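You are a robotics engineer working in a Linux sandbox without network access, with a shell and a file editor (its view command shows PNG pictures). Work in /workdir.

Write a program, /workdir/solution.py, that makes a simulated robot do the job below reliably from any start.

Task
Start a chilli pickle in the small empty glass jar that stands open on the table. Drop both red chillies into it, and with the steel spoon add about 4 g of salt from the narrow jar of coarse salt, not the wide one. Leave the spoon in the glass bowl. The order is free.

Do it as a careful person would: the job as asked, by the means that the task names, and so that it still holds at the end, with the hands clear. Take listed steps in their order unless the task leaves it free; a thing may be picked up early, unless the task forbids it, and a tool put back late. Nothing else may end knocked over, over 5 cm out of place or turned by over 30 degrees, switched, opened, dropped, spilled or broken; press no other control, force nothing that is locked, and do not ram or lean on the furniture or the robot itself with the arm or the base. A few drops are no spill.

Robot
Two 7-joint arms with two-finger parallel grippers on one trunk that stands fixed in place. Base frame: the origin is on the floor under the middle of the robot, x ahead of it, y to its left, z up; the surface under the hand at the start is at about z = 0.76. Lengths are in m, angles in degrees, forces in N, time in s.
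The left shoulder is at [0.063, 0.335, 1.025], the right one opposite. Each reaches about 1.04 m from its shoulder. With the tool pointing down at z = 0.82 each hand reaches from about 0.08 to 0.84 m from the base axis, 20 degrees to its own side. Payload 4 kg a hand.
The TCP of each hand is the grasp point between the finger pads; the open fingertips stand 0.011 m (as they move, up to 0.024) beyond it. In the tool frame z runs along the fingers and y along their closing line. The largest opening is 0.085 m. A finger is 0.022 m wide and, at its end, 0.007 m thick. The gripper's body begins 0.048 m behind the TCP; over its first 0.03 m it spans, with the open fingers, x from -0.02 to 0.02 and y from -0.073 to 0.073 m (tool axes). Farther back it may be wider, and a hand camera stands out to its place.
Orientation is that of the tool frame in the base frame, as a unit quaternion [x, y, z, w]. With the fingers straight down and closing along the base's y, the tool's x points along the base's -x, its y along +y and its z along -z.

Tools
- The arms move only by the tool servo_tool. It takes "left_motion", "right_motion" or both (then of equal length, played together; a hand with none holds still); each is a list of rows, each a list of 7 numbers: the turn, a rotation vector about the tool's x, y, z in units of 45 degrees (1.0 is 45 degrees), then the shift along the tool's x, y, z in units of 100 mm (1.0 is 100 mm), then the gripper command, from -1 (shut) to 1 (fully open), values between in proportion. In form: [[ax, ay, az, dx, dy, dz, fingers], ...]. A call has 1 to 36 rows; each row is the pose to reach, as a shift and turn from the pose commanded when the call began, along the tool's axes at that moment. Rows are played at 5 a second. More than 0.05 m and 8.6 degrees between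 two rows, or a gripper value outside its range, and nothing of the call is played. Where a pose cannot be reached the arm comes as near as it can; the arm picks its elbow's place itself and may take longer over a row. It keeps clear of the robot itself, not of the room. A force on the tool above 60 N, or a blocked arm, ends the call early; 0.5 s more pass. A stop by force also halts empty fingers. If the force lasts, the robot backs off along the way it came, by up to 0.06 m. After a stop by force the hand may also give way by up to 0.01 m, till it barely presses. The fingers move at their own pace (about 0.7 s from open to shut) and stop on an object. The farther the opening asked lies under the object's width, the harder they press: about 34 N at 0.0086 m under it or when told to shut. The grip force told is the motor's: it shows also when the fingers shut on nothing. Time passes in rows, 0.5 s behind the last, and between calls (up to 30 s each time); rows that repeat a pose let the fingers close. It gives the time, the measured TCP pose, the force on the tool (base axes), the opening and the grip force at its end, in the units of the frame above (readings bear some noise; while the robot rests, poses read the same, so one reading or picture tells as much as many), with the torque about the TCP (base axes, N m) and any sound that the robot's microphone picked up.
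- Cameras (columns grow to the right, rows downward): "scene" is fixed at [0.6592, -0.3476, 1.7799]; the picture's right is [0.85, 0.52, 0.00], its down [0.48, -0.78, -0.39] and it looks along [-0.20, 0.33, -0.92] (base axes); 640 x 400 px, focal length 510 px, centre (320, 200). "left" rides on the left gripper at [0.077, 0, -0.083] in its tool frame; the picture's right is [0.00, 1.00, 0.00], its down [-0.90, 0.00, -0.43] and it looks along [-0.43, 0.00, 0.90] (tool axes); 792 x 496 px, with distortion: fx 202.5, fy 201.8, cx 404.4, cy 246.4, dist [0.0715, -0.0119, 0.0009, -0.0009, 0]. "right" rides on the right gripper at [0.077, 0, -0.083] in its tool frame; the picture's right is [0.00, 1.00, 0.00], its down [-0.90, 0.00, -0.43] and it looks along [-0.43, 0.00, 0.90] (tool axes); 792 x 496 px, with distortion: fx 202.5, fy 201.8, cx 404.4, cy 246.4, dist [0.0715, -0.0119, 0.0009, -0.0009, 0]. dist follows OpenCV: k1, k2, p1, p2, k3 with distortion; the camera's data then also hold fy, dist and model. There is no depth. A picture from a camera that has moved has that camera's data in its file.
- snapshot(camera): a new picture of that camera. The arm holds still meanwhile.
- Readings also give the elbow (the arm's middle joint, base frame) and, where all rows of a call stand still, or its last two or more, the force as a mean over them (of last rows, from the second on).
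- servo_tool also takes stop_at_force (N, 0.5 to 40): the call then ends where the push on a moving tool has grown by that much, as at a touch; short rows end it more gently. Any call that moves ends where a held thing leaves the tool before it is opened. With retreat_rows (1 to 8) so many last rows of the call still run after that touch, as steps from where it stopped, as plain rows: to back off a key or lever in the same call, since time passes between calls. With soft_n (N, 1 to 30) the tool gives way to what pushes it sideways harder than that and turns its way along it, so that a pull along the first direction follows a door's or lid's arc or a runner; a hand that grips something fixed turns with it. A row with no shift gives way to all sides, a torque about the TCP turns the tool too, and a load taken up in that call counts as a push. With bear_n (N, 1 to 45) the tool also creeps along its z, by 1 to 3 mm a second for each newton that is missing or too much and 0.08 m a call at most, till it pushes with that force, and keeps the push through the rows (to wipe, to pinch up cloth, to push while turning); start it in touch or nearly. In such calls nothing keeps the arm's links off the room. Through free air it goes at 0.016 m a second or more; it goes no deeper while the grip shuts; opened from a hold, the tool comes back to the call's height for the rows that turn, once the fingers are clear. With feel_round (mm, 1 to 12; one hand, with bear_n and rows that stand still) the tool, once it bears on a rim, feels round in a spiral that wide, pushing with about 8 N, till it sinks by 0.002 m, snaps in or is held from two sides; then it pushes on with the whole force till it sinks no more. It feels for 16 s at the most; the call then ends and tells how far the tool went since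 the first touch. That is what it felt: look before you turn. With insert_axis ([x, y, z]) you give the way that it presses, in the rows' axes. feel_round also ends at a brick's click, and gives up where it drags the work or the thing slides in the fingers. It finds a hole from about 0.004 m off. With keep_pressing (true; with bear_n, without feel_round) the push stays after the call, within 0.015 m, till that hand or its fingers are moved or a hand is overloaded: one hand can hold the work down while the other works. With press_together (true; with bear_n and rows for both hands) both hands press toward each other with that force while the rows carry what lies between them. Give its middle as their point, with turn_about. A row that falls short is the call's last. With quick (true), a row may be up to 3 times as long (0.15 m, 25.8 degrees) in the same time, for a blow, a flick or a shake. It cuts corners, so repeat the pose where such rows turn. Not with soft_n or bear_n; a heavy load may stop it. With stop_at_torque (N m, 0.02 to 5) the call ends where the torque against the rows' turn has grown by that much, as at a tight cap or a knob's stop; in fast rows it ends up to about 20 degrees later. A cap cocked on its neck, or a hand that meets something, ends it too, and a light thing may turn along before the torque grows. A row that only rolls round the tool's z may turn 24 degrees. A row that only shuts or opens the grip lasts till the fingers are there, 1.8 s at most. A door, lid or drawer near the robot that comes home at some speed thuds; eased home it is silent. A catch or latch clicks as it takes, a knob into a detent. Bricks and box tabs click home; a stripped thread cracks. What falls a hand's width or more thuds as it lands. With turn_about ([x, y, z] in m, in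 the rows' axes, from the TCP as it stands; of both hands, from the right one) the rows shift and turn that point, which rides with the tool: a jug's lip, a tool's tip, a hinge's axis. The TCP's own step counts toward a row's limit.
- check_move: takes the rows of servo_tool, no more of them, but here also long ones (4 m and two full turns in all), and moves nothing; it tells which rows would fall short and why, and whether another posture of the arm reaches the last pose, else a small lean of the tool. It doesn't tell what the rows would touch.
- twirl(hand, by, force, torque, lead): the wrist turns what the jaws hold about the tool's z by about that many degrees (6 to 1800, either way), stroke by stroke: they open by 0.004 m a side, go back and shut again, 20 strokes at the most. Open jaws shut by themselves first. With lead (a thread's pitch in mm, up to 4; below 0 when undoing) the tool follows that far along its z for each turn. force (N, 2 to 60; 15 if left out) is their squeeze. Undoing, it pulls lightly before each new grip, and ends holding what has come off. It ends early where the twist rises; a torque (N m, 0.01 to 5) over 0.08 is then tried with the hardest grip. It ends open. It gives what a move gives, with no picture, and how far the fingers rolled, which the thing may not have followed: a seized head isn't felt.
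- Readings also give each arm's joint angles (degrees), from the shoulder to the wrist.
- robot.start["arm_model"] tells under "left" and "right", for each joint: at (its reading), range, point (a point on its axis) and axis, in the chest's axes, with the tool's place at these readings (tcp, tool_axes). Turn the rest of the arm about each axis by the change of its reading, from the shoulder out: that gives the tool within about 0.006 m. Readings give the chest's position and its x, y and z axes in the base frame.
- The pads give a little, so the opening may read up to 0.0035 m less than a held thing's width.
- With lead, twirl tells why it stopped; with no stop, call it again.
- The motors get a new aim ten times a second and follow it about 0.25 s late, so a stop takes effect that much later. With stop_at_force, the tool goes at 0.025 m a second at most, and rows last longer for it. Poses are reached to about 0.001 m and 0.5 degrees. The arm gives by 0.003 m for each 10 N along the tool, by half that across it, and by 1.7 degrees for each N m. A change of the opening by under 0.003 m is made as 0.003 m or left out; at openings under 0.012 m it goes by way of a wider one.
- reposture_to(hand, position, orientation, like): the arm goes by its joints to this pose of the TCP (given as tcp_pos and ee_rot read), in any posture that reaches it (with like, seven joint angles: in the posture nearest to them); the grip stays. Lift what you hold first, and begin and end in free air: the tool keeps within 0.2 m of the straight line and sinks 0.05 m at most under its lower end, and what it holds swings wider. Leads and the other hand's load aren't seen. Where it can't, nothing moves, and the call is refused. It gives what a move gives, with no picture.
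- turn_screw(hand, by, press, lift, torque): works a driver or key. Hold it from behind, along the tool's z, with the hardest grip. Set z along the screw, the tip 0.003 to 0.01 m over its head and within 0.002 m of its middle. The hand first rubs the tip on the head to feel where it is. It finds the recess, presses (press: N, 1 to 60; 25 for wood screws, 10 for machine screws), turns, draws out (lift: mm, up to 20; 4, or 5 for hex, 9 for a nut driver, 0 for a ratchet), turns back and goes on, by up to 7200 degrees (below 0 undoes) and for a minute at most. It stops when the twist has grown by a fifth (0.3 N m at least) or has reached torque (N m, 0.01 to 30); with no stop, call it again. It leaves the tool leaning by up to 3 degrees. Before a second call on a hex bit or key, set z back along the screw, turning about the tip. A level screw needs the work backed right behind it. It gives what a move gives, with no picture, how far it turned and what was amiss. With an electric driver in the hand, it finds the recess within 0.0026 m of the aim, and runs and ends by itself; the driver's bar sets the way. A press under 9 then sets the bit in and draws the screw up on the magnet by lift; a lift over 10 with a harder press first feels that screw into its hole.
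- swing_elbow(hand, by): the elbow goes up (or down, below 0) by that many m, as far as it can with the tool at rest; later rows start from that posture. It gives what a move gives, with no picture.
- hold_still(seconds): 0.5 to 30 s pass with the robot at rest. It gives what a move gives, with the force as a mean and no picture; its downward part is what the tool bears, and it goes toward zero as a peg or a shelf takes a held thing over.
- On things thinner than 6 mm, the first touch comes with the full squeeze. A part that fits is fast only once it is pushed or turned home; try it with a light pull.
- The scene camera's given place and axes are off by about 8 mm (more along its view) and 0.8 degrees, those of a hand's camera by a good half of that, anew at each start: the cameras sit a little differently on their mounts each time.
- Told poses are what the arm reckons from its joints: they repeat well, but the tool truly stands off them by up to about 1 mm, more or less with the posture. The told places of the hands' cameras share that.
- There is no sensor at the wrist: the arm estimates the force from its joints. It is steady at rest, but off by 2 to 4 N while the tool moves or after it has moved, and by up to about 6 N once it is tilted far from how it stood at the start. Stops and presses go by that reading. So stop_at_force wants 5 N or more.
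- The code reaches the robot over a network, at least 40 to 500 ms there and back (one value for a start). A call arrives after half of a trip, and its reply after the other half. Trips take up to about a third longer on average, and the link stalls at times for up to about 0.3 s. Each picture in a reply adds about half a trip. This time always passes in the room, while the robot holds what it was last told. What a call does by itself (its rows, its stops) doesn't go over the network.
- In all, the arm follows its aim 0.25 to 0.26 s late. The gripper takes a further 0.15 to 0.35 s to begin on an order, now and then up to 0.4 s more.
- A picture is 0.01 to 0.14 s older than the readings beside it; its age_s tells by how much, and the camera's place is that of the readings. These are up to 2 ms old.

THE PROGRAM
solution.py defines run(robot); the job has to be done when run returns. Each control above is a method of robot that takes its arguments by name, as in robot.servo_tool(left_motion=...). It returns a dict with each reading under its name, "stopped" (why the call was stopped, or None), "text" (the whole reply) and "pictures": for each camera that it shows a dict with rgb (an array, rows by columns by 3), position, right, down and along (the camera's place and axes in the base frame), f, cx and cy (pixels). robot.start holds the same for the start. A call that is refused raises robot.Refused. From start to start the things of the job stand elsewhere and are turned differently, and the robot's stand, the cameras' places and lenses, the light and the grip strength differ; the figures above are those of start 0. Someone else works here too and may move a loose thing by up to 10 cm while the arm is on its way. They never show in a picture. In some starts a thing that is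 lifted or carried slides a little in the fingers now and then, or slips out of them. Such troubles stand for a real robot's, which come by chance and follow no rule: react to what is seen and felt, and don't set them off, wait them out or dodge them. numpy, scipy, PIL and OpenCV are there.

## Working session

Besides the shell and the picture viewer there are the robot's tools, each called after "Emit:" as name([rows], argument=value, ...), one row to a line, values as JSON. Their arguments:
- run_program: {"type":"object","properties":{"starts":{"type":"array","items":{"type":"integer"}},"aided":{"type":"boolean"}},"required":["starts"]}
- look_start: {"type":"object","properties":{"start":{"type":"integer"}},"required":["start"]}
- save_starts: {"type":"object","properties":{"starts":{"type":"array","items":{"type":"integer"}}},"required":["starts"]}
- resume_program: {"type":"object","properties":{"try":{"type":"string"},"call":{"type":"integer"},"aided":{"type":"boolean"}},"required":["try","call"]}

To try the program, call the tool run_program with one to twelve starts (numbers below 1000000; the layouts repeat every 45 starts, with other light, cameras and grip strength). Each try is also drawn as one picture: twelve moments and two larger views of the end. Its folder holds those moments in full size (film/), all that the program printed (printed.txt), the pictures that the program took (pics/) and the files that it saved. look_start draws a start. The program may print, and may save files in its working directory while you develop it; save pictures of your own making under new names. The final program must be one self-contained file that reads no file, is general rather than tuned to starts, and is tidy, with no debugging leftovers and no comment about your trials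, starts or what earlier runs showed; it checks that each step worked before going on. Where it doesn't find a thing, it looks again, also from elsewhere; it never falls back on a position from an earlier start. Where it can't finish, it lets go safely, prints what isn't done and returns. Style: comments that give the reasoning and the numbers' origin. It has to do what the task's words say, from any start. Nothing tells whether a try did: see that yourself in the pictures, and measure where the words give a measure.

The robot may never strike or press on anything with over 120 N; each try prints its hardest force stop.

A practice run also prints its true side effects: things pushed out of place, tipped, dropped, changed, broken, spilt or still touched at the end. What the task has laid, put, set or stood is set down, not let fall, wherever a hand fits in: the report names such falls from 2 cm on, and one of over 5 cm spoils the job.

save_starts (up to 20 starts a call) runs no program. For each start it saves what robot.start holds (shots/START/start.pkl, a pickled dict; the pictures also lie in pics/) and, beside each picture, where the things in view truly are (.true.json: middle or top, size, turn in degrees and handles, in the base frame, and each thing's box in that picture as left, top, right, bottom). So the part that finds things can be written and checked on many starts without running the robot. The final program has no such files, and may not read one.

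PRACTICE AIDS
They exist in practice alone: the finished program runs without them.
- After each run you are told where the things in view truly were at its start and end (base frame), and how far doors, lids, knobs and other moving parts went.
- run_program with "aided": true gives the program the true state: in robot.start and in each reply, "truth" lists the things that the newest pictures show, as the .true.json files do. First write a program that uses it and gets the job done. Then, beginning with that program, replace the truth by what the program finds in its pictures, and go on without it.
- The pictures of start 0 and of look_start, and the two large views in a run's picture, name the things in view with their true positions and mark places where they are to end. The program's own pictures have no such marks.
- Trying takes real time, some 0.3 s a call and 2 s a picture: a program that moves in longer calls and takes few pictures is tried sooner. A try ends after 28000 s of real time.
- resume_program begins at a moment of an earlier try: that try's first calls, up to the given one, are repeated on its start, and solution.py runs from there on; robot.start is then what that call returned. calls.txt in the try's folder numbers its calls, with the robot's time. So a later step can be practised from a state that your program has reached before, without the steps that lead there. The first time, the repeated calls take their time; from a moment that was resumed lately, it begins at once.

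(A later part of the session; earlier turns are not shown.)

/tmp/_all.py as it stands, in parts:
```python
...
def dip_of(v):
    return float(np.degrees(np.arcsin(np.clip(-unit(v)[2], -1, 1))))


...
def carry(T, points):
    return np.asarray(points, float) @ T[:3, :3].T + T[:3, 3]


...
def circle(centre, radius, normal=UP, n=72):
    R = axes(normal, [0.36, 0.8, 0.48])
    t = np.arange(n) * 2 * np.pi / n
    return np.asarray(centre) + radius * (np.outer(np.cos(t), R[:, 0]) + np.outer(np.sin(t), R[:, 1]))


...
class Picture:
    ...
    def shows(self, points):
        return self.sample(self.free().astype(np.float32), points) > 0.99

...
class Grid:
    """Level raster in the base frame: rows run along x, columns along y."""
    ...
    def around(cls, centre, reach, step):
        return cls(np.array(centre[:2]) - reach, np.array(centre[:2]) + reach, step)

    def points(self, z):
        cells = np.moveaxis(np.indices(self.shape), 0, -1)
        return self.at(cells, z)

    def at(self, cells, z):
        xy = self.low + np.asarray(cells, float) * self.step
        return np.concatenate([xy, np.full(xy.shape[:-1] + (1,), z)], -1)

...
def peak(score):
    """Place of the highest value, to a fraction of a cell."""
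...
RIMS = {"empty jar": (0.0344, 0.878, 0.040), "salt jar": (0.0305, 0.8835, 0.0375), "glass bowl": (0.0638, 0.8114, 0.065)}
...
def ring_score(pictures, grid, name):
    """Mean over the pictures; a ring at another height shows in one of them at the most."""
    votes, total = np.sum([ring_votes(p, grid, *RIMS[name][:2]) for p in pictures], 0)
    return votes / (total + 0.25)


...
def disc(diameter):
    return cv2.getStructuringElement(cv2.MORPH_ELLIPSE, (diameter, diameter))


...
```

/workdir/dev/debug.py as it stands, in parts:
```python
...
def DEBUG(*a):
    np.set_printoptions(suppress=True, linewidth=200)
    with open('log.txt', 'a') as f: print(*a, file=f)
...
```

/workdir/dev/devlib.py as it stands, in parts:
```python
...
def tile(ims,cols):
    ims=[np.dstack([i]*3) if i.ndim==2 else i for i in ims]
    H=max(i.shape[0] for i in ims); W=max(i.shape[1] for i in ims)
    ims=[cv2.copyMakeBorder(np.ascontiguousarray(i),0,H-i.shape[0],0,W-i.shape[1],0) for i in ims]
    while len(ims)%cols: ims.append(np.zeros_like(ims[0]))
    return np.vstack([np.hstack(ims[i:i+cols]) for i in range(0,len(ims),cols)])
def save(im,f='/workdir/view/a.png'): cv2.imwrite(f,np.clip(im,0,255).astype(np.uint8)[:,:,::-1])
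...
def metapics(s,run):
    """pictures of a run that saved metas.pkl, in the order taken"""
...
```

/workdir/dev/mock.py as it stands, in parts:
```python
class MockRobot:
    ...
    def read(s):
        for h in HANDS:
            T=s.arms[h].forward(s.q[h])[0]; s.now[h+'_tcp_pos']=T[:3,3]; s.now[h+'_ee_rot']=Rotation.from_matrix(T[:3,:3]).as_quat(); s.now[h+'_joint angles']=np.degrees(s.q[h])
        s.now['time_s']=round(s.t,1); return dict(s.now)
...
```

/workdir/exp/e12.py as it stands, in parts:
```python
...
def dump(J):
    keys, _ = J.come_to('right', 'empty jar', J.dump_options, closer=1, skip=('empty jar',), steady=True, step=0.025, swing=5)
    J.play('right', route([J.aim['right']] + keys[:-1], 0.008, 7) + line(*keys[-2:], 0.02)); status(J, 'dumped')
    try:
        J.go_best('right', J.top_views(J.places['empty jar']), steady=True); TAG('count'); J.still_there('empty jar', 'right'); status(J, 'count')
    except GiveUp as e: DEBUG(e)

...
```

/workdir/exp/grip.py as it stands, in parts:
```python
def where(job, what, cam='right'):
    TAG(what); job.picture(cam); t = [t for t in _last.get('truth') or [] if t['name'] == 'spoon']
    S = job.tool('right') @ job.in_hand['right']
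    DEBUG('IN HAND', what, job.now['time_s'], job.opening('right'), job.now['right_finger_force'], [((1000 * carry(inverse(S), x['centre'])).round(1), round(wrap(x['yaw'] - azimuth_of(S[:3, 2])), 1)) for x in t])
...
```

Emit:
run_program(starts=[5,12,8,11], aided=true)

```text
start 5: the program ran to its end; ended at 278 s after 146 calls; force stops 0; side effects: none; picture: runs/017_start5/film.png
truly, at the start (base frame, m): chilli middle [0.331, -0.124, 0.763], turned -177.0 degrees; empty jar middle [0.87, -0.073, 0.819], turned 153.0 degrees; chilli middle [0.391, -0.39, 0.764], turned -154.0 degrees; spoon middle [0.733, 0.11, 0.8], turned 13.0 degrees; salt jar middle [0.818, 0.228, 0.821], turned 152.0 degrees; glass bowl middle [0.688, 0.108, 0.787], turned -90.0 degrees; candle middle [0.54, 0.115, 0.782], turned -90.0 degrees; ginger slice middle [0.554, -0.002, 0.773], turned -170.0 degrees; ginger slice middle [0.552, -0.002, 0.768], turned -90.0 degrees; lemon wedge middle [0.571, 0.332, 0.77], turned -85.0 degrees; ginger slice middle [0.549, -0.031, 0.768], turned -20.0 degrees; white saucer middle [0.565, -0.02, 0.769], turned -90.0 degrees; ginger slice middle [0.583, -0.01, 0.768], turned 120.0 degrees; lemon wedge middle [0.602, 0.331, 0.771], turned -88.0 degrees; ginger slice middle [0.577, -0.041, 0.767], turned 50.0 degrees; lemon wedge middle [0.572, 0.377, 0.77], turned -98.0 degrees
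truly, at the end (base frame, m): chilli middle [0.331, -0.124, 0.763], turned -177.0 degrees; empty jar middle [0.87, -0.073, 0.819], turned 153.0 degrees; chilli middle [0.391, -0.39, 0.764], turned -154.0 degrees; spoon middle [0.68, 0.112, 0.799], turned -145.0 degrees; salt jar middle [0.818, 0.228, 0.821], turned 152.0 degrees; glass bowl middle [0.713, 0.137, 0.787], turned -91.0 degrees; ginger slice middle [0.554, -0.002, 0.773], turned -170.0 degrees; ginger slice middle [0.552, -0.002, 0.768], turned -90.0 degrees; ginger slice middle [0.583, -0.01, 0.768], turned 120.0 degrees; white saucer middle [0.565, -0.02, 0.769], turned -90.0 degrees; candle middle [0.54, 0.115, 0.782], turned -90.0 degrees; ginger slice middle [0.549, -0.031, 0.768], turned -20.0 degrees; ginger slice middle [0.577, -0.041, 0.767], turned 50.0 degrees; leafy twig middle [0.684, 0.032, 0.766], turned -90.0 degrees; turmeric slice middle [0.569, -0.147, 0.773], turned -170.0 degrees; blue saucer middle [0.565, -0.155, 0.769], turned -90.0 degrees

start 12: the program ran to its end; ended at 127 s after 70 calls; force stops 0; side effects: spoon is still touched; picture: runs/017_start12/film.png
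truly, at the start (base frame, m): chilli middle [0.284, 0.072, 0.763], turned -38.0 degrees; empty jar middle [0.661, -0.008, 0.819], turned 75.0 degrees; chilli middle [0.293, -0.211, 0.764], turned -125.0 degrees; spoon middle [0.683, 0.16, 0.8], turned 13.0 degrees; salt jar middle [1.007, 0.266, 0.821], turned 30.0 degrees; glass bowl middle [0.638, 0.158, 0.787], turned -90.0 degrees; candle middle [0.49, 0.165, 0.782], turned -90.0 degrees; ginger slice middle [0.504, 0.047, 0.773], turned -170.0 degrees; lemon wedge middle [0.521, 0.381, 0.77], turned -85.0 degrees; ginger slice middle [0.502, 0.048, 0.768], turned -90.0 degrees; lemon wedge middle [0.552, 0.381, 0.771], turned -88.0 degrees; ginger slice middle [0.533, 0.04, 0.768], turned 120.0 degrees; turmeric slice middle [0.497, -0.114, 0.767], turned 50.0 degrees; ginger slice middle [0.499, 0.019, 0.768], turned -20.0 degrees; white saucer middle [0.515, 0.03, 0.769], turned -90.0 degrees; turmeric slice middle [0.519, -0.097, 0.773], turned -170.0 degrees
truly, at the end (base frame, m): chilli middle [0.284, 0.072, 0.763], turned -38.0 degrees; empty jar middle [0.661, -0.008, 0.819], turned 75.0 degrees; chilli middle [0.293, -0.211, 0.764], turned -125.0 degrees; spoon middle [0.419, -0.266, 1.017], turned -123.0 degrees; salt jar middle [1.007, 0.266, 0.821], turned 30.0 degrees; glass bowl middle [0.639, 0.158, 0.787], turned -90.0 degrees; lemon wedge middle [0.521, 0.381, 0.77], turned -85.0 degrees; lemon wedge middle [0.552, 0.381, 0.771], turned -88.0 degrees; lemon wedge middle [0.582, 0.381, 0.77], turned -100.0 degrees; lemon wedge middle [0.522, 0.427, 0.77], turned -98.0 degrees; lemon wedge middle [0.553, 0.43, 0.771], turned -91.0 degrees; steel plate middle [0.54, 0.405, 0.77], turned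 -90.0 degrees; chilli middle [0.508, -0.335, 0.763], turned -89.0 degrees; lemon wedge middle [0.581, 0.43, 0.77], turned -83.0 degrees; chilli middle [0.509, -0.273, 0.763], turned -95.0 degrees; turmeric root middle [0.509, -0.434, 0.768], turned -90.0 degrees
the spoon slipped out of the left hand
the empty jar is not to be seen

start 8: the program ran to its end; ended at 97 s after 50 calls; force stops 0; side effects: spoon is still touched; picture: runs/017_start8/film.png
truly, at the start (base frame, m): chilli middle [0.41, 0.039, 0.763], turned -6.0 degrees; empty jar middle [0.635, -0.004, 0.819], turned 68.0 degrees; chilli middle [0.411, -0.291, 0.764], turned -23.0 degrees; spoon middle [0.683, 0.21, 0.8], turned 13.0 degrees; salt jar middle [0.796, 0.047, 0.821], turned -34.0 degrees; glass bowl middle [0.638, 0.208, 0.787], turned -90.0 degrees; candle middle [0.49, 0.215, 0.782], turned -90.0 degrees; ginger slice middle [0.504, 0.098, 0.773], turned -170.0 degrees; ginger slice middle [0.502, 0.098, 0.768], turned -90.0 degrees; ginger slice middle [0.499, 0.069, 0.768], turned -20.0 degrees; white saucer middle [0.515, 0.08, 0.769], turned -90.0 degrees; ginger slice middle [0.533, 0.09, 0.768], turned 120.0 degrees; ginger slice middle [0.527, 0.059, 0.767], turned 50.0 degrees; turmeric slice middle [0.497, -0.064, 0.767], turned 50.0 degrees; chilli middle [0.509, -0.153, 0.764], turned -90.0 degrees; turmeric slice middle [0.519, -0.047, 0.773], turned -170.0 degrees
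truly, at the end (base frame, m): chilli middle [0.41, 0.039, 0.763], turned -6.0 degrees; empty jar middle [0.635, -0.004, 0.819], turned 68.0 degrees; chilli middle [0.411, -0.291, 0.764], turned -23.0 degrees; spoon middle [0.436, -0.114, 0.959], turned -103.0 degrees; salt jar middle [0.796, 0.047, 0.821], turned -34.0 degrees; glass bowl middle [0.641, 0.212, 0.787], turned -92.0 degrees; chilli middle [0.509, -0.153, 0.764], turned -90.0 degrees; chilli middle [0.509, -0.223, 0.763], turned -95.0 degrees; chilli middle [0.508, -0.285, 0.763], turned -89.0 degrees; turmeric slice middle [0.497, -0.064, 0.767], turned 50.0 degrees; turmeric slice middle [0.526, -0.072, 0.769], turned -20.0 degrees; turmeric slice middle [0.519, -0.047, 0.773], turned -170.0 degrees; blue saucer middle [0.515, -0.055, 0.769], turned -90.0 degrees; turmeric slice middle [0.517, -0.05, 0.768], turned -90.0 degrees; turmeric slice middle [0.502, -0.03, 0.768], turned 120.0 degrees; lemon wedge middle [0.521, 0.432, 0.77], turned -85.0 degrees
the empty jar is not to be seen

start 11: the program ran to its end; ended at 111 s after 59 calls; force stops 0; side effects: spoon is still touched; picture: runs/017_start11/film.png
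truly, at the start (base frame, m): chilli middle [0.38, -0.229, 0.763], turned -30.0 degrees; empty jar middle [0.69, -0.06, 0.819], turned -105.0 degrees; chilli middle [0.388, 0.024, 0.764], turned 133.0 degrees; spoon middle [0.733, 0.16, 0.8], turned 13.0 degrees; salt jar middle [0.921, 0.044, 0.821], turned 61.0 degrees; glass bowl middle [0.688, 0.158, 0.787], turned -90.0 degrees; chilli middle [0.559, -0.203, 0.764], turned -90.0 degrees; turmeric slice middle [0.547, -0.114, 0.767], turned 50.0 degrees; turmeric slice middle [0.569, -0.097, 0.773], turned -170.0 degrees; chilli middle [0.559, -0.273, 0.763], turned -95.0 degrees; turmeric slice middle [0.576, -0.122, 0.769], turned -20.0 degrees; turmeric slice middle [0.552, -0.08, 0.768], turned 120.0 degrees; blue saucer middle [0.565, -0.105, 0.769], turned -90.0 degrees; turmeric slice middle [0.567, -0.1, 0.768], turned -90.0 degrees; chilli middle [0.558, -0.335, 0.763], turned -89.0 degrees
truly, at the end (base frame, m): chilli middle [0.38, -0.229, 0.763], turned -30.0 degrees; empty jar middle [0.69, -0.06, 0.819], turned -105.0 degrees; chilli middle [0.388, 0.024, 0.764], turned 133.0 degrees; spoon middle [0.439, -0.288, 1.018], turned -130.0 degrees; salt jar middle [0.921, 0.044, 0.821], turned 61.0 degrees; glass bowl middle [0.689, 0.159, 0.787], turned -90.0 degrees; lemon wedge middle [0.571, 0.381, 0.77], turned -85.0 degrees; lemon wedge middle [0.602, 0.381, 0.771], turned -88.0 degrees; lemon wedge middle [0.572, 0.427, 0.77], turned -98.0 degrees; steel plate middle [0.59, 0.405, 0.77], turned -90.0 degrees; lemon wedge middle [0.632, 0.381, 0.77], turned -100.0 degrees; lemon wedge middle [0.603, 0.43, 0.771], turned -91.0 degrees; chilli middle [0.558, -0.335, 0.763], turned -89.0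 degrees; lemon wedge middle [0.631, 0.43, 0.77], turned -83.0 degrees; candle middle [0.54, 0.165, 0.782], turned -90.0 degrees; chilli middle [0.559, -0.273, 0.763], turned -95.0 degrees
the empty jar is not to be seen
```

```bash
cd /workdir; for s in 5 12 8 11; do echo == $s; grep -v "pic \|cand\|elbow" runs/017_start$s/log.txt | cut -c1-190 | tail -n +5; done
```

```text
== 5
   check glass bowl [0.688  0.1071 0.8114] [-0.0007  0.      0.    ] 0.61 [[0.688, 0.108, 0.787]]
   spoon [ 6.3499  6.3635  0.0609 24.2357 -0.0006] 0.33
   grasp left spoon 0.0129 20.8 [-1.7, -0.1, 0.4] 32.5
   check glass bowl [0.6879 0.1074 0.8114] [-0.0002  0.0003  0.    ] 0.57 [[0.688, 0.108, 0.787]]
   spoon [238.8462   5.5286   0.0585  24.5971   0.001 ] 0.5
   grasp right spoon 0.0016 14.3 [2.2, 3.0, 0.7] 58.1
IN HAND rest 64.3 0.0016 15.0 [(array([-6.4, -0.5, 84.9]), 179.9)]
IN HAND show 69.6 0.0016 15.0 [(array([-6.5, -0.2, 84.7]), 179.9)]
IN HAND carry 73.6 0.0016 14.0 [(array([-6.7, -0.4, 84.7]), 179.9)]
IN HAND carry 79.1 0.0016 14.5 [(array([-6.5, -5.2, 84.5]), -176.1)]
   check empty jar [ 0.8698 -0.0745  0.878 ] [-0.0012 -0.0005  0.    ] 0.76 [[0.87, -0.073, 0.819]]
   check empty jar [ 0.87  -0.075  0.878] [ 0.0002 -0.0005  0.    ] 0.37 [[0.87, -0.073, 0.819]]
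IN HAND dumped 91.2 0.0016 14.9 [(array([-6.3, -4.7, 85.5]), -178.8)]
   top view [ 0.87   -0.0743  0.878 ] 0.71 [[0.87, -0.073, 0.819]]
COUNT 0.0
IN HAND counted 93.9 0.0016 14.2 [(array([-7. , -3.8, 85.3]), -174.7)]
IN HAND rest 101.5 0.0016 14.5 [(array([-6.6, -3.9, 85.4]), -175.8)]
   check glass bowl [0.6891 0.1112 0.8114] [0.0013 0.0038 0.    ] 0.59 [[0.689, 0.112, 0.787]]
   check glass bowl [0.6915 0.114  0.8114] [0.0023 0.0028 0.    ] 0.41 [[0.692, 0.116, 0.787]]
   spoon [235.9313  -4.639    0.052   27.8279   0.0014] 0.41
LAID [[0.656, 0.093, 0.799]]
   check glass bowl [0.6917 0.1158 0.8114] [0.0003 0.0018 0.    ] 0.61 [[0.692, 0.116, 0.787]]
   spoon [215.7502   3.0309   0.056   22.7749   0.001 ] 0.43
   check glass bowl [0.6909 0.1148 0.8114] [-0.0008 -0.001   0.    ] 0.45 [[0.692, 0.116, 0.787]]
   spoon [215.5987   4.2118   0.0588  23.5099  -0.0005] 0.46
   grasp left spoon 0.0129 20.8 [-0.4, -0.7, -0.8] 129.9
   check glass bowl [0.693  0.1176 0.8114] [0.0021 0.0027 0.    ] 0.52 [[0.692, 0.117, 0.787]]
   spoon [227.8759   3.8989   0.0585  23.6381   0.0007] 0.38
   grasp right spoon 0.0016 14.5 [2.2, 2.4, 0.0] 149.9
IN HAND rest 156.2 0.0016 14.9 [(array([-6.7, -2.1, 89.3]), -178.1)]
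IN HAND carry 158.5 0.0016 14.2 [(array([-5.9, -2.2, 89.2]), -178.1)]
IN HAND carry 164.0 0.0016 15.0 [(array([-6.3, -3. , 89.4]), -177.9)]
   check empty jar [ 0.87   -0.0743  0.878 ] [-0.  0.  0.] 0.73 [[0.87, -0.073, 0.819]]
   check empty jar [ 0.8696 -0.0756  0.878 ] [-0.0004 -0.0013  0.    ] 0.39 [[0.87, -0.073, 0.819]]
IN HAND dumped 176.0 0.0016 14.3 [(array([-6.8, -3.4, 90.1]), -179.0)]
   top view [ 0.8701 -0.0743  0.878 ] 0.73 [[0.87, -0.073, 0.819]]
COUNT 0.0
IN HAND counted 178.8 0.0016 14.6 [(array([-6.3, -2.9, 89.8]), -177.7)]
IN HAND rest 186.5 0.0016 14.2 [(array([-6.8, -2.9, 89.9]), -177.9)]
   check glass bowl [0.6944 0.1197 0.8114] [0.0014 0.0021 0.    ] 0.53 [[0.695, 0.121, 0.787]]
   check glass bowl [0.7001 0.1244 0.8114] [0.0057 0.0047 0.    ] 0.41 [[0.701, 0.127, 0.787]]
   check glass bowl [0.6997 0.1242 0.8114] [-0.0004 -0.0002  0.    ] 0.39 [[0.701, 0.127, 0.787]]
   spoon [236.9939  -6.7068   0.0634  27.6497   0.0017] 0.4
LAID [[0.667, 0.104, 0.799]]
   check glass bowl [0.7013 0.1271 0.8114] [0.0016 0.0029 0.    ] 0.54 [[0.701, 0.127, 0.787]]
   spoon [215.65     1.8782   0.0556  22.3518   0.0004] 0.42
   check glass bowl [0.7008 0.1261 0.8114] [-0.0005 -0.001   0.    ] 0.52 [[0.701, 0.127, 0.787]]
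   spoon [215.4969   3.3061   0.0566  24.5825   0.0006] 0.51
   grasp left spoon 0.0129 21.2 [-2.1, 0.0, -1.0] 218.5
   check glass bowl [0.7013 0.1267 0.8114] [0.0005 0.0006 0.    ] 0.48 [[0.701, 0.127, 0.787]]
   spoon [230.3623   2.4402   0.0568  23.6104   0.0006] 0.41
   grasp right spoon 0.0016 14.2 [2.5, 2.1, -0.3] 239.3
IN HAND rest 246.3 0.0016 14.2 [(array([-6.2, -0.2, 93.5]), 179.9)]
IN HAND carry 248.4 0.0016 14.1 [(array([-5.4,  1.3, 97.2]), -180.0)]
IN HAND carry 254.1 0.0016 14.3 [(array([-6.5,  0.3, 97.8]), -179.9)]
IN HAND rest 256.3 0.0016 13.9 [(array([-6.4, -0.7, 98.1]), -179.8)]
   check glass bowl [0.7035 0.1299 0.8114] [0.0022 0.0032 0.    ] 0.57 [[0.704, 0.131, 0.787]]
   LATE right 0.0039 1.1 264.1
   LATE right 0.0038 1.0 265.3
   LATE right 0.0037 1.0 266.6
   LATE right 0.0034 1.0 269.8
   LATE right 0.0035 1.0 271.1
   LATE right 0.0035 1.0 272.3
   check glass bowl [0.7116 0.1348 0.8114] [0.0081 0.0049 0.    ] 0.39 [[0.713, 0.137, 0.787]]
   check glass bowl [0.7113 0.1347 0.8114] [-0.0004 -0.0001  0.    ] 0.35 [[0.713, 0.137, 0.787]]
   spoon [238.0103  -3.6763   0.058   26.6705   0.0015] 0.41
LAID [[0.68, 0.112, 0.799]]
== 12
   check glass bowl [0.6379 0.1576 0.8114] [-0.0005 -0.0003  0.    ] 0.57 [[0.638, 0.158, 0.787]]
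   spoon [ 5.793   5.264   0.0716 25.0274 -0.0002] 0.29
   grasp left spoon 0.0129 29.3 [-1.1, 0.1, 3.1] 32.6
SLIP the spoon slipped out of the left hand 40.2 stopped in row 21 (left hand): the held thing left the tool; the commanded pose is now the measured one [array([0.563, 0.096, 0.858]), array(
   check glass bowl [0.6374 0.1574 0.8114] [-0.0005 -0.0002  0.    ] 0.68 [[0.638, 0.158, 0.787]]
   spoon [239.6785   5.7538   0.058   23.7306   0.0005] 0.49
   check glass bowl [0.6379 0.1566 0.8114] [ 0.0006 -0.0008  0.    ] 0.74 [[0.638, 0.158, 0.787]]
   spoon [239.5167   5.8935   0.0573  24.9657  -0.0002] 0.43
   grasp left spoon 0.0129 30.1 [0.5, -0.4, 1.6] 56.1
   check glass bowl [0.6378 0.1587 0.8114] [-0.0002  0.0021  0.    ] 0.63 [[0.638, 0.158, 0.787]]
   spoon [215.6112   5.4319   0.0614  26.2582   0.0007] 0.41
   grasp right spoon 0.0016 23.0 [-1.5, -0.8, 0.3] 75.3
IN HAND rest 85.5 0.0016 23.4 [(array([-6.5,  2.9, 90.1]), 178.8)]
IN HAND show 91.2 0.0016 23.3 [(array([-5.7,  3.1, 89.9]), 178.7)]
IN HAND carry 95.0 0.0016 23.3 [(array([-5.8,  2.9, 90. ]), 178.9)]
IN HAND carry 100.3 0.0016 23.1 [(array([-6. , -1.4, 92. ]), -178.4)]
   check empty jar [ 0.6604 -0.0081  0.878 ] [-0.0006 -0.0005  0.    ] 0.53 [[0.661, -0.008, 0.819]]
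   check empty jar [ 0.6606 -0.0077  0.878 ] [0.0002 0.0004 0.    ] 0.18 [[0.661, -0.008, 0.819]]
   again empty jar [ 0.5999 -0.129   0.878 ] 0.26 [[0.661, -0.008, 0.819]]
   again empty jar [ 0.6598 -0.0088  0.878 ] 0.2 [[0.661, -0.008, 0.819]]
   again empty jar [ 0.4299 -0.1282  0.878 ] 0.24 [[0.661, -0.008, 0.819]]
   again empty jar [ 0.5938 -0.2487  0.878 ] 0.34 [[0.661, -0.008, 0.819]]
   check empty jar [ 0.5823 -0.2602  0.878 ] [-0.0115 -0.0115  0.    ] 0.02 [[0.661, -0.008, 0.819]]
   again empty jar [ 0.5214 -0.1834  0.878 ] 0.17 [[0.661, -0.008, 0.819]]
   again empty jar [ 0.4875 -0.1382  0.878 ] 0.14 [[0.661, -0.008, 0.819]]
   again empty jar [ 0.7031 -0.4644  0.878 ] 0.25 [[0.661, -0.008, 0.819]]
   again empty jar [ 0.7031 -0.4644  0.878 ] 0.25 [[0.661, -0.008, 0.819]]
FAILED 0 the empty jar is not to be seen
== 8
   check glass bowl [0.6383 0.2079 0.8114] [0.0002 0.     0.    ] 0.66 [[0.638, 0.208, 0.787]]
   spoon [ 6.8431  8.6405  0.0688 24.9543  0.0002] 0.32
   grasp left spoon 0.0132 41.7 [0.9, -0.3, 3.2] 31.6
   check glass bowl [0.6382 0.2085 0.8114] [-0.0001  0.0006  0.    ] 0.58 [[0.638, 0.208, 0.787]]
   spoon [217.2821   7.4798   0.0558  22.0996   0.0006] 0.28
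   grasp right spoon 0.0017 34.6 [-2.2, -1.7, 0.9] 58.1
IN HAND rest 66.3 0.0017 35.1 [(array([-6.8,  1.1, 80.2]), -179.9)]
IN HAND show 71.3 0.0017 34.5 [(array([-6.7,  1.1, 80.2]), 179.9)]
IN HAND carry 74.4 0.0017 34.5 [(array([-5.8,  1.2, 79.8]), 179.9)]
IN HAND carry 80.5 0.0017 35.5 [(array([-6.7,  0.8, 79.1]), 180.0)]
   check empty jar [ 0.6349 -0.0031  0.878 ] [-0.0001  0.0005  0.    ] 0.54 [[0.635, -0.004, 0.819]]
   check empty jar [ 0.6351 -0.0035  0.878 ] [ 0.0002 -0.0004  0.    ] 0.18 [[0.635, -0.004, 0.819]]
   again empty jar [ 0.5891 -0.0937  0.878 ] 0.31 [[0.635, -0.004, 0.819]]
   again empty jar [ 0.5377 -0.0612  0.878 ] 0.21 [[0.635, -0.004, 0.819]]
   again empty jar [ 0.418  -0.0895  0.878 ] 0.25 [[0.635, -0.004, 0.819]]
   again empty jar [ 0.6346 -0.0027  0.878 ] 0.24 [[0.635, -0.004, 0.819]]
FAILED 0 the empty jar is not to be seen
== 11
   check glass bowl [0.6892 0.1589 0.8114] [0.0003 0.0009 0.    ] 0.62 [[0.688, 0.158, 0.787]]
   spoon [ 6.4371  6.1575  0.0611 24.6488 -0.0009] 0.43
   grasp left spoon 0.0132 28.7 [-1.4, 0.9, -1.9] 32.2
   check glass bowl [0.6889 0.1581 0.8114] [-0.0003 -0.0008  0.    ] 0.54 [[0.688, 0.158, 0.787]]
   spoon [210.5201   7.0491   0.0565  22.1528   0.0007] 0.39
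   grasp right spoon 0.0016 22.4 [-0.1, -2.0, 2.5] 56.4
IN HAND rest 68.2 0.0016 22.3 [(array([-6.5, -1.3, 84.2]), -178.1)]
IN HAND show 73.1 0.0016 22.2 [(array([-5.6, -1.6, 84.2]), -177.9)]
IN HAND carry 76.0 0.0016 22.0 [(array([-5.7, -1.5, 84. ]), -177.9)]
IN HAND carry 82.0 0.0016 22.5 [(array([-6.3, -3. , 84. ]), -177.8)]
   check empty jar [ 0.6898 -0.0627  0.878 ] [-0.0009 -0.0027  0.    ] 0.54 [[0.69, -0.06, 0.819]]
   check empty jar [ 0.6897 -0.0629  0.878 ] [-0.0001 -0.0002  0.    ] 0.18 [[0.69, -0.06, 0.819]]
   again empty jar [ 0.6258 -0.1522  0.878 ] 0.31 [[0.69, -0.06, 0.819]]
   again empty jar [ 0.6895 -0.0638  0.878 ] 0.26 [[0.69, -0.06, 0.819]]
   again empty jar [ 0.4577 -0.2372  0.878 ] 0.26 [[0.69, -0.06, 0.819]]
   again empty jar [ 0.615  -0.2733  0.878 ] 0.33 [[0.69, -0.06, 0.819]]
   check empty jar [ 0.6038 -0.2752  0.878 ] [-0.0112 -0.002   0.    ] 0.08 [[0.69, -0.06, 0.819]]
   again empty jar [ 0.5509 -0.2709  0.878 ] 0.2 [[0.69, -0.06, 0.819]]
   again empty jar [ 0.5226 -0.1443  0.878 ] 0.19 [[0.69, -0.06, 0.819]]
   again empty jar [ 0.4085 -0.3852  0.878 ] 0.26 [[0.69, -0.06, 0.819]]
   again empty jar [ 0.6409 -0.4936  0.878 ] 0.23 [[0.69, -0.06, 0.819]]
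FAILED 0 the empty jar is not to be seen
```

```bash
cd /workdir && cat > /tmp/a.py <<'E'
exec(open('/workdir/dev/devlib.py').read())
for s in (5,8):
    P=metapics(s,'017')
    for p in P[6:22]:
        print(s,p.k,p.name,p.m['time'],p.tag,p.m['chain'][:3],[t['centre'] for t in p.m['truth'] or [] if t['name'] in('glass bowl',)])
P=metapics(8,'017')
ims=[p.rgb for p in P if p.k in (7,8,9,10,12,13)]
save(tile(ims,2))
E
python3 /tmp/a.py; sed -n 14,30p runs/017_start8/moves.txt | cut -c1-260
```

```text
5 6 left 26.4  ['view', 'still_there', 'spoon_still_there'] [[0.688, 0.108, 0.787]]
5 7 right 52.4  ['view', 'still_there', 'spoon_still_there'] [[0.688, 0.108, 0.787]]
5 8 right 64.3 rest ['where', 'run', '<module>'] [[0.689, 0.112, 0.787]]
5 9 left 69.6  ['look_from', 'run', '<module>'] [[0.689, 0.112, 0.787]]
5 10 left 69.6 show ['where', 'run', '<module>'] [[0.689, 0.112, 0.787]]
5 11 right 73.6 carry ['where', 'run', '<module>'] [[0.689, 0.112, 0.787]]
5 12 right 79.1 carry ['where', 'run', '<module>'] [[0.689, 0.112, 0.787]]
5 13 right 82.9  ['view', 'still_there', 'come_to'] [[0.689, 0.112, 0.787]]
5 14 right 85.1  ['view', 'still_there', 'come_to'] [[0.689, 0.112, 0.787]]
5 15 right 91.2 dumped ['where', 'run', '<module>'] [[0.689, 0.112, 0.787]]
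5 16 right 93.9 count ['view', 'count_salt', 'run'] [[0.689, 0.112, 0.787]]
5 17 right 93.9 counted ['where', 'run', '<module>'] [[0.689, 0.112, 0.787]]
5 18 right 101.5 rest ['where', 'run', '<module>'] [[0.689, 0.112, 0.787]]
5 19 right 106.0  ['view', 'still_there', 'come_to'] [[0.689, 0.112, 0.787]]
5 20 right 113.0  ['view', 'still_there', 'spoon_still_there'] [[0.692, 0.116, 0.787]]
5 21 right 118.5  ['view', 'still_there', 'spoon_still_there'] [[0.692, 0.116, 0.787]]
8 6 left 26.0  ['view', 'still_there', 'spoon_still_there'] [[0.638, 0.208, 0.787]]
8 7 right 51.5  ['view', 'still_there', 'spoon_still_there'] [[0.638, 0.208, 0.787]]
8 8 right 66.3 rest ['where', 'run', '<module>'] [[0.641, 0.212, 0.787]]
8 9 left 71.3  ['look_from', 'run', '<module>'] [[0.641, 0.212, 0.787]]
8 10 left 71.3 show ['where', 'run', '<module>'] [[0.641, 0.212, 0.787]]
8 11 right 74.4 carry ['where', 'run', '<module>'] [[0.641, 0.212, 0.787]]
8 12 right 80.5 carry ['where', 'run', '<module>'] [[0.641, 0.212, 0.787]]
8 13 right 83.4  ['view', 'still_there', 'come_to'] [[0.641, 0.212, 0.787]]
8 14 right 85.4  ['view', 'still_there', 'come_to'] [[0.641, 0.212, 0.787]]
8 15 right 88.0  ['view', 'find_again', 'come_to'] [[0.641, 0.212, 0.787]]
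8 16 right 90.2  ['view', 'find_again', 'come_to'] [[0.641, 0.212, 0.787]]
8 17 right 93.0  ['view', 'find_again', 'come_to'] [[0.641, 0.212, 0.787]]
8 18 right 96.3  ['view', 'find_again', 'come_to'] [[0.641, 0.212, 0.787]]
46.7 servo_tool ['reach', 'go_best', 'rest'] ('left', 20, [0.5199, 0.3305, 1.0505], [-14, -1, -14, 121, -1, 20, 1], 0.0851, [2.4, -1.0, -0.8]) None ["left joints allow a turn about the tool's z of: [170.0, -180.0]"]
50.0 servo_tool ['reach', 'go_best', 'take_spoon'] ('right', 9, [0.5073, 0.088, 0.89], [21, 49, -27, 129, -3, -60, 22], 0.0363, [-1.0, -2.1, 1.5]) None ["right joints allow a turn about the tool's z of: [310.0, -300.0]"]
51.5 swing_elbow ['raise_elbow', 'reach', 'go_best'] ('right', 0, [0.5073, 0.0878, 0.8895], [32, 45, -11, 129, 2, -60, 8], 0.0363, [-2.1, -1.6, 0.7]) None []
56.4 servo_tool ['take_spoon', 'insist', 'run'] ('right', 16, [0.5625, 0.1461, 0.8329], [14, 69, -42, 113, -4, -61, -48], 0.0363, [-1.9, -1.7, 1.0]) None ["right joints allow a turn about the tool's z of: [210.0, -360.0]"]
58.1 servo_tool ['fingers', 'grasp', 'take_spoon'] ('right', 1, [0.5626, 0.146, 0.8328], [14, 69, -42, 113, -4, -61, -48], 0.0017, [-2.2, -1.7, 0.9]) None ["right joints allow a turn about the tool's z of: [210.0, -360.0]"]
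59.7 servo_tool ['take_spoon', 'insist', 'run'] ('right', 5, [0.5559, 0.1385, 0.9268], [12, 55, -46, 116, -13, -53, -47], 0.0017, [-1.6, -0.2, -1.0]) None ["right joints allow a turn about the tool's z of: [230.0, -360.0]"]
64.4 servo_tool ['reach', 'go_best', 'rest'] ('right', 14, [0.5698, -0.2795, 1.0503], [-62, 42, -48, 111, 113, -50, -135], 0.0017, [-0.9, -1.8, 0.2]) None ["right joints allow a turn about the tool's z of: [40.0, -360.0]"]
66.3 swing_elbow ['raise_elbow', 'reach', 'go_best'] ('right', 0, [0.5705, -0.2787, 1.0507], [-44, 34, -20, 112, 102, -66, -129], 0.0017, [-2.3, -1.4, 0.2]) None []
69.0 servo_tool ['run', '<module>', '_run_code'] ('right', 5, [0.6009, -0.1161, 1.0172], [-28, 51, -27, 101, 99, -66, -122], 0.0017, [-1.5, -2.1, 1.2]) None ["right joints allow a turn about the tool's z of: [50.0, -350.0]"]
71.3 servo_tool ['reach', 'go_best', 'look_from'] ('left', 8, [0.6004, 0.0405, 1.0699], [30, 18, -10, 98, 48, 32, -63], 0.0851, [-0.5, 1.8, -0.5]) None ["left joints allow a turn about the tool's z of: [250.0, -210.0]"]
74.4 servo_tool ['reach', 'go_best', 'rest'] ('left', 8, [0.5198, 0.3307, 1.05], [-3, -1, -2, 122, -1, 20, 1], 0.0851, [0.2, -2.3, 0.9]) None ["left joints allow a turn about the tool's z of: [170.0, -170.0]"]
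80.5 servo_tool ['run', '<module>', '_run_code'] ('right', 22, [0.6014, -0.115, 1.017], [-27, 51, -27, 101, 99, -65, -122], 0.0017, [-1.1, -2.0, 0.9]) None ["right joints allow a turn about the tool's z of: [50.0, -350.0]"]
81.9 servo_tool ['reach', 'go_best', 'come_to'] ('right', 2, [0.5831, -0.0827, 1.0054], [-25, 51, -28, 106, 94, -62, -116], 0.0017, [-2.0, -0.4, 0.2]) None ["right joints allow a turn about the tool's z of: [50.0, -350.0]"]
83.4 swing_elbow ['raise_elbow', 'reach', 'go_best'] ('right', 0, [0.5828, -0.0826, 1.0054], [-15, 48, -12, 107, 88, -74, -116], 0.0017, [-1.9, -2.4, 0.8]) None []
85.4 servo_tool ['come_to', 'empty_spoon', 'run'] ('right', 5, [0.5991, -0.1399, 0.9431], [-16, 50, -6, 101, 98, -72, -121], 0.0017, [-2.4, -0.8, 1.1]) None ["right joints allow a turn about the tool's z of: [50.0, -300.0]"]
86.5 servo_tool ['rise', 'find_again', 'come_to'] ('right', 1, [0.5985, -0.139, 0.9598], [-16, 48, -6, 101, 98, -72, -123], 0.0017, [-0.9, -1.3, -0.3]) None ["right joints allow a turn about the tool's z of: [50.0, -300.0]"]
88.0 servo_tool ['find_again', 'come_to', 'empty_spoon'] ('right', 4, [0.6312, -0.219, 0.985], [-22, 49, -3, 89, 105, -80, -132], 0.0017, [-2.0, -1.4, 0.6]) None ["right joints allow a turn about the tool's z of: [40.0, -350.0]"]
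```

View /workdir/view/a.png

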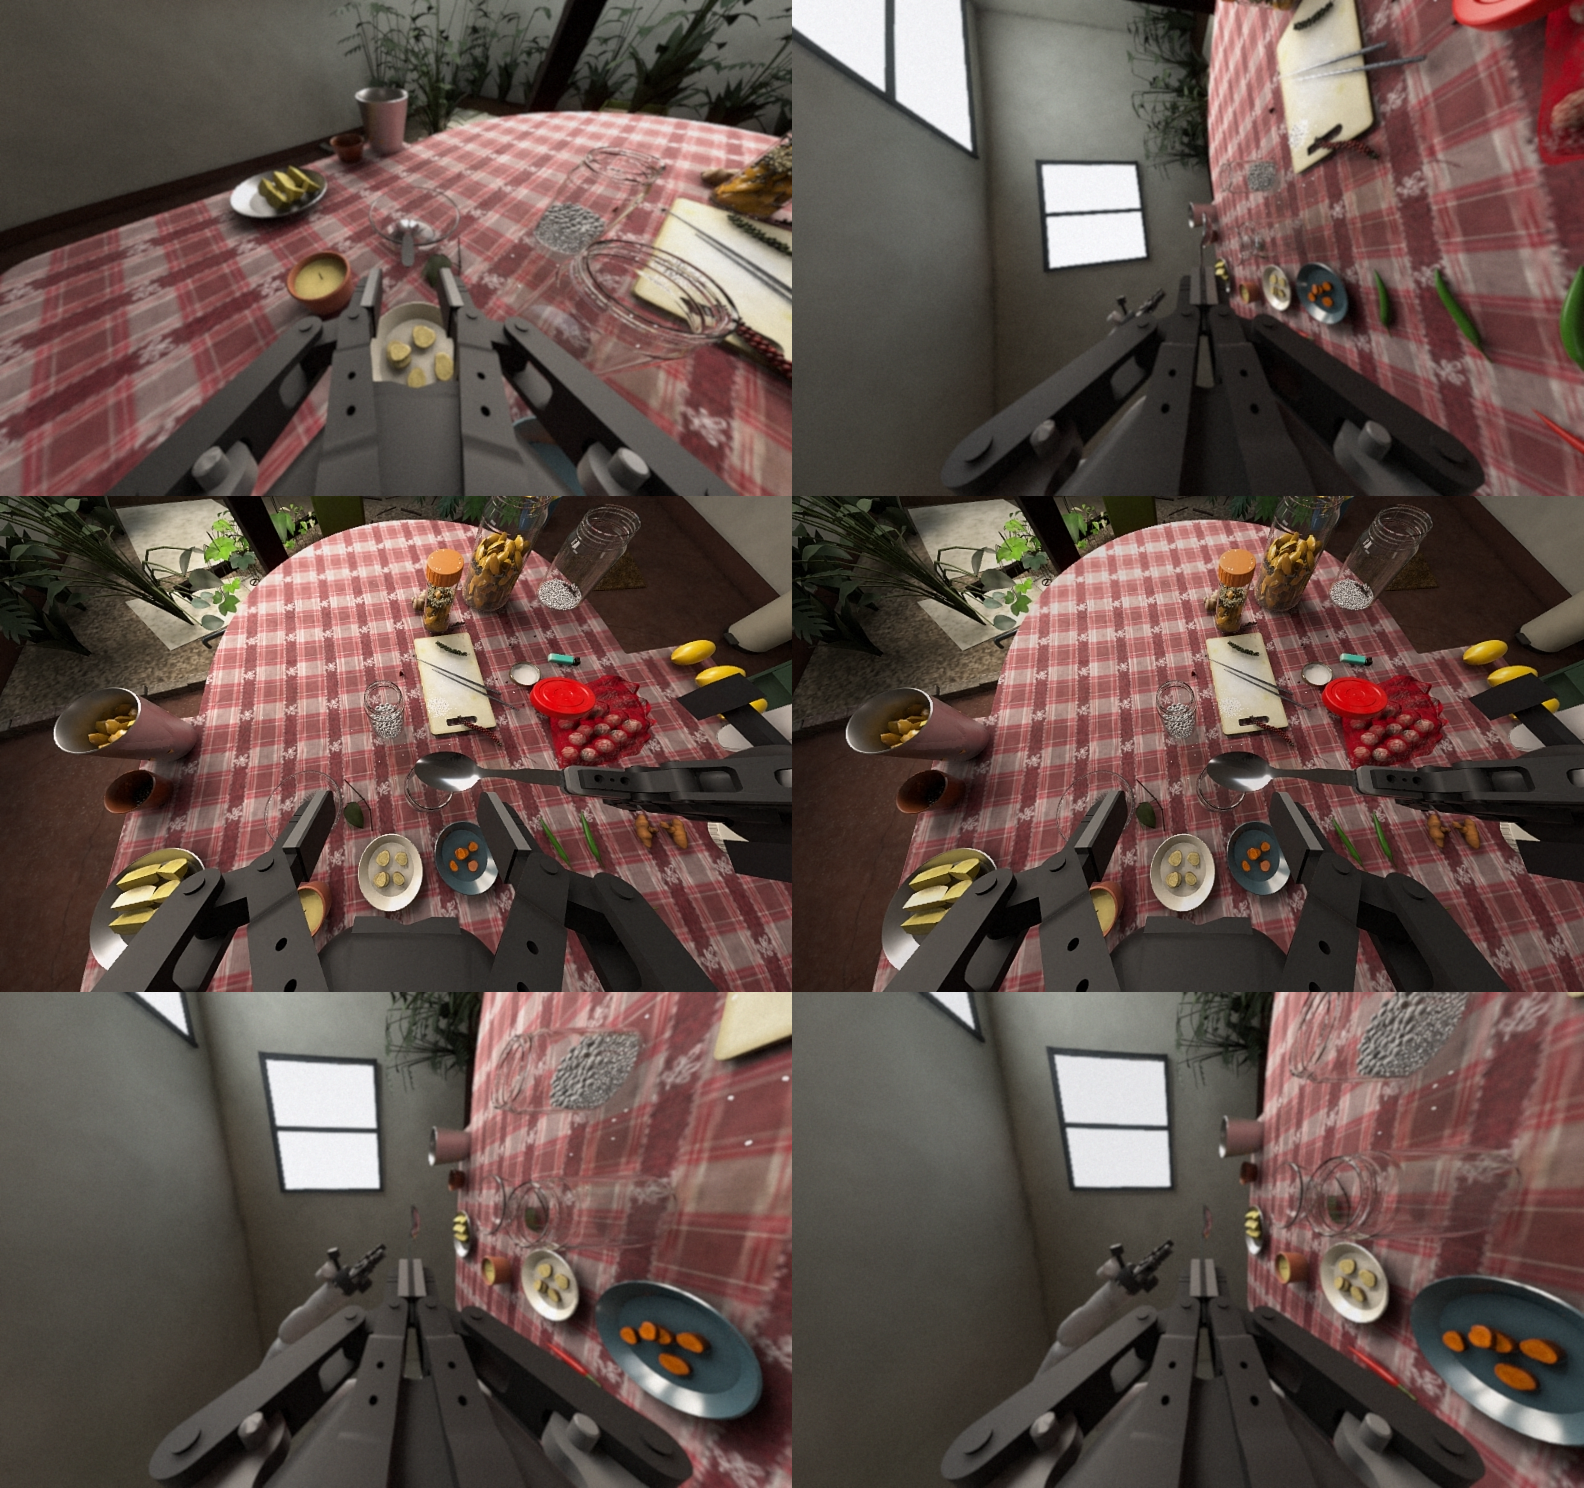

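```bash
cd /workdir && nproc && cat > /tmp/b.py <<'E'
exec(open('/workdir/dev/devlib.py').read()); DEBUG=lambda *a:None
import multiprocessing as mp
cv2.setNumThreads(1)
def job(a):
    run,s=a; out=[]
    try: P=metapics(s,run)
    except Exception as e: return []
    rng=np.random.default_rng(0)
    for p in P[6:]:
        if 'view' not in p.m['chain']: continue
        p.cover=[(*carry(p.tool,b[:3]),b[3]) for b in p.m['load'][p.name]]
        for name in RIMS:
            t=[t for t in p.m['truth'] or [] if t['name']==name]
            if not t: continue
            c=np.array([*t[0]['centre'][:2],RIMS[name][1]])
            if abs(t[0]['centre'][2]-{'empty jar':.819,'salt jar':.821,'glass bowl':.787}[name])>.004: continue
            d=c-p.eye
            if np.linalg.norm(d)>0.3 or p.shows(circle(c,RIMS[name][0])).mean()<0.5: continue
            grid=Grid.around(c,0.125+RIMS[name][0],0.001); S=ring_score([p],grid,name); pts=grid.points(0)
            r=np.linalg.norm(pts[...,:2]-c[:2],axis=-1)
            cell,best=peak(S*(r<0.008)); err=np.linalg.norm(grid.at(cell,0)[:2]-c[:2])
            M3=cv2.dilate(S,disc(7)); M12=cv2.dilate(S,np.ones((25,25),np.uint8)); ok=(r>0.02)&(r<0.11)
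            null=np.where(M3>=M12,M3,0)[ok]
            out.append((run,s,p.k,name,p.m['chain'][1:4],round(dip_of(d)),round(np.linalg.norm(d),2),round(best,2),round(err*1000,1),round(float(S[ok].max()),2),[round(float((null>x).mean()*100),1) for x in (.1,.14,.18,.24)]))
    return out
A=[(os.path.basename(d)[:3],int(d.split('start')[1])) for d in sorted(glob.glob('/workdir/runs/01[3-7]_*')) if os.path.exists(d+'/metas.pkl') and '016' not in d]
R=[r for x in mp.Pool(4).map(job,A) for r in x]
pickle.dump(R,open('/tmp/R.pkl','wb'))
print(len(R))
for r in sorted(R,key=lambda r:r[7])[:45]: print(*r)
print('null rates',np.mean([r[-1] for r in R],0))
E
time python3 /tmp/b.py
```

```text
2
180
017 8 14 empty jar ['still_there', 'come_to', 'empty_spoon'] 21 0.26 0.17 0.4 0.23 [0.4, 0.2, 0.2, 0.0]
017 11 14 empty jar ['still_there', 'come_to', 'empty_spoon'] 20 0.25 0.18 3.2 0.22 [0.3, 0.1, 0.1, 0.0]
017 12 16 empty jar ['still_there', 'come_to', 'empty_spoon'] 19 0.25 0.19 0.7 0.15 [0.3, 0.1, 0.0, 0.0]
015 8 19 empty jar ['still_there', 'come_to', 'empty_spoon'] 31 0.29 0.21 1.1 0.22 [0.4, 0.3, 0.1, 0.0]
017 12 18 empty jar ['find_again', 'come_to', 'empty_spoon'] 26 0.28 0.25 1.5 0.18 [0.2, 0.1, 0.0, 0.0]
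017 8 16 empty jar ['find_again', 'come_to', 'empty_spoon'] 28 0.29 0.26 1.7 0.18 [0.1, 0.1, 0.1, 0.0]
015 12 19 empty jar ['still_there', 'come_to', 'empty_spoon'] 31 0.28 0.32 1.5 0.23 [0.7, 0.2, 0.1, 0.0]
015 11 16 empty jar ['still_there', 'come_to', 'empty_spoon'] 30 0.28 0.36 1.3 0.2 [0.5, 0.3, 0.1, 0.0]
017 11 16 empty jar ['find_again', 'come_to', 'empty_spoon'] 27 0.28 0.36 3.8 0.14 [0.2, 0.1, 0.0, 0.0]
017 5 45 glass bowl ['still_there', 'spoon_still_there', 'lay_spoon_down'] 22 0.28 0.37 2.6 0.04 [0.0, 0.0, 0.0, 0.0]
017 5 7 empty jar ['still_there', 'spoon_still_there', 'take_spoon'] 20 0.3 0.38 1.7 0.18 [0.2, 0.2, 0.1, 0.0]
017 5 14 empty jar ['still_there', 'come_to', 'empty_spoon'] 21 0.24 0.38 2.3 0.08 [0.0, 0.0, 0.0, 0.0]
017 5 28 empty jar ['still_there', 'come_to', 'empty_spoon'] 21 0.24 0.38 2.5 0.09 [0.0, 0.0, 0.0, 0.0]
015 11 10 salt jar ['still_there', 'come_to', 'take_salt_jar'] 27 0.11 0.39 0.4 0.23 [0.6, 0.1, 0.1, 0.0]
017 5 35 glass bowl ['still_there', 'spoon_still_there', 'lay_spoon_down'] 22 0.28 0.39 2.8 0.06 [0.0, 0.0, 0.0, 0.0]
015 11 7 empty jar ['still_there', 'spoon_still_there', 'take_spoon'] 28 0.23 0.4 2.6 0.22 [0.9, 0.5, 0.2, 0.0]
017 5 44 glass bowl ['still_there', 'spoon_still_there', 'lay_spoon_down'] 22 0.28 0.4 2.9 0.04 [0.0, 0.0, 0.0, 0.0]
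017 11 7 empty jar ['still_there', 'spoon_still_there', 'take_spoon'] 28 0.23 0.41 1.9 0.18 [1.0, 0.5, 0.2, 0.0]
015 11 9 salt jar ['still_there', 'come_to', 'take_salt_jar'] 30 0.16 0.42 0.3 0.18 [0.5, 0.2, 0.0, 0.0]
017 5 20 glass bowl ['still_there', 'spoon_still_there', 'lay_spoon_down'] 23 0.27 0.42 2.1 0.04 [0.0, 0.0, 0.0, 0.0]
017 5 34 glass bowl ['still_there', 'spoon_still_there', 'lay_spoon_down'] 22 0.28 0.42 2.7 0.05 [0.0, 0.0, 0.0, 0.0]
017 5 22 glass bowl ['still_there', 'spoon_still_there', 'turn_spoon'] 75 0.18 0.43 1.5 0.11 [0.3, 0.0, 0.0, 0.0]
015 5 34 empty jar ['still_there', 'come_to', 'empty_spoon'] 31 0.27 0.44 1.0 0.25 [0.7, 0.3, 0.1, 0.1]
015 12 26 empty jar ['still_there', 'spoon_still_there', 'lay_spoon_down'] 22 0.23 0.46 2.0 0.11 [0.1, 0.0, 0.0, 0.0]
015 5 9 glass bowl ['still_there', 'spoon_still_there', 'take_spoon'] 40 0.26 0.46 1.1 0.05 [0.0, 0.0, 0.0, 0.0]
013 0 13 empty jar ['find_again', 'come_to', 'drop_chilli'] 60 0.26 0.47 0.8 0.2 [1.2, 0.4, 0.2, 0.0]
013 0 10 empty jar ['find_again', 'come_to', 'drop_chilli'] 61 0.26 0.48 1.2 0.2 [1.1, 0.5, 0.1, 0.0]
017 5 38 glass bowl ['still_there', 'spoon_still_there', 'take_spoon'] 40 0.27 0.49 0.5 0.04 [0.0, 0.0, 0.0, 0.0]
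013 0 19 empty jar ['find_again', 'come_to', 'drop_chilli'] 60 0.26 0.5 0.8 0.18 [1.1, 0.4, 0.0, 0.0]
015 5 11 glass bowl ['still_there', 'spoon_still_there', 'take_spoon'] 39 0.26 0.5 1.1 0.06 [0.0, 0.0, 0.0, 0.0]
013 0 16 empty jar ['find_again', 'come_to', 'drop_chilli'] 60 0.26 0.51 0.7 0.2 [1.1, 0.5, 0.2, 0.0]
015 5 6 salt jar ['still_there', 'spoon_still_there', 'turn_spoon'] 46 0.22 0.51 0.3 0.22 [1.3, 0.4, 0.1, 0.0]
015 8 28 empty jar ['still_there', 'come_to', 'lay_spoon_down'] 44 0.22 0.51 0.4 0.26 [0.9, 0.4, 0.1, 0.0]
017 5 23 glass bowl ['still_there', 'spoon_still_there', 'take_spoon'] 38 0.27 0.51 1.0 0.06 [0.0, 0.0, 0.0, 0.0]
015 12 26 glass bowl ['still_there', 'spoon_still_there', 'lay_spoon_down'] 32 0.29 0.52 0.8 0.05 [0.0, 0.0, 0.0, 0.0]
015 5 35 empty jar ['still_there', 'come_to', 'empty_spoon'] 33 0.25 0.52 1.1 0.15 [0.6, 0.4, 0.0, 0.0]
015 5 42 glass bowl ['still_there', 'spoon_still_there', 'lay_spoon_down'] 36 0.27 0.52 1.4 0.05 [0.0, 0.0, 0.0, 0.0]
017 5 33 glass bowl ['still_there', 'come_to', 'lay_spoon_down'] 37 0.24 0.52 1.4 0.05 [0.0, 0.0, 0.0, 0.0]
017 5 37 glass bowl ['still_there', 'spoon_still_there', 'turn_spoon'] 69 0.23 0.52 0.7 0.08 [0.0, 0.0, 0.0, 0.0]
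017 8 13 empty jar ['still_there', 'come_to', 'empty_spoon'] 37 0.23 0.52 0.9 0.26 [0.5, 0.2, 0.2, 0.1]
015 5 7 glass bowl ['still_there', 'spoon_still_there', 'take_spoon'] 40 0.27 0.53 1.1 0.06 [0.0, 0.0, 0.0, 0.0]
015 11 7 glass bowl ['still_there', 'spoon_still_there', 'take_spoon'] 39 0.28 0.54 0.8 0.09 [0.0, 0.0, 0.0, 0.0]
015 12 36 empty jar ['still_there', 'come_to', 'drop_chilli'] 57 0.23 0.54 1.8 0.2 [1.3, 0.6, 0.4, 0.0]
017 11 13 empty jar ['still_there', 'come_to', 'empty_spoon'] 37 0.22 0.54 2.7 0.33 [0.8, 0.3, 0.2, 0.1]
017 12 15 empty jar ['still_there', 'come_to', 'empty_spoon'] 36 0.22 0.54 1.0 0.31 [0.6, 0.4, 0.3, 0.2]
null rates [0.77944444 0.41166667 0.20277778 0.06944444]
real	0m9.623s
user	0m16.036s
sys	0m1.125s
```

```bash
cd /workdir && cat > /tmp/a.py <<'E'
exec(open('/workdir/dev/devlib.py').read())
ims=[]
for s in (5,8,11,12):
    P=metapics(s,'015')
    for i,p in enumerate(P):
        if 'weigh_by_eye' in p.m['chain']:
            print(s,p.k)
            ims.append(p.rgb[0:400,204:604])
save(tile(ims,4))
E
python3 /tmp/a.py
```

```text
5 31
5 32
5 33
8 16
8 17
8 18
11 14
11 15
12 16
12 17
12 18
```

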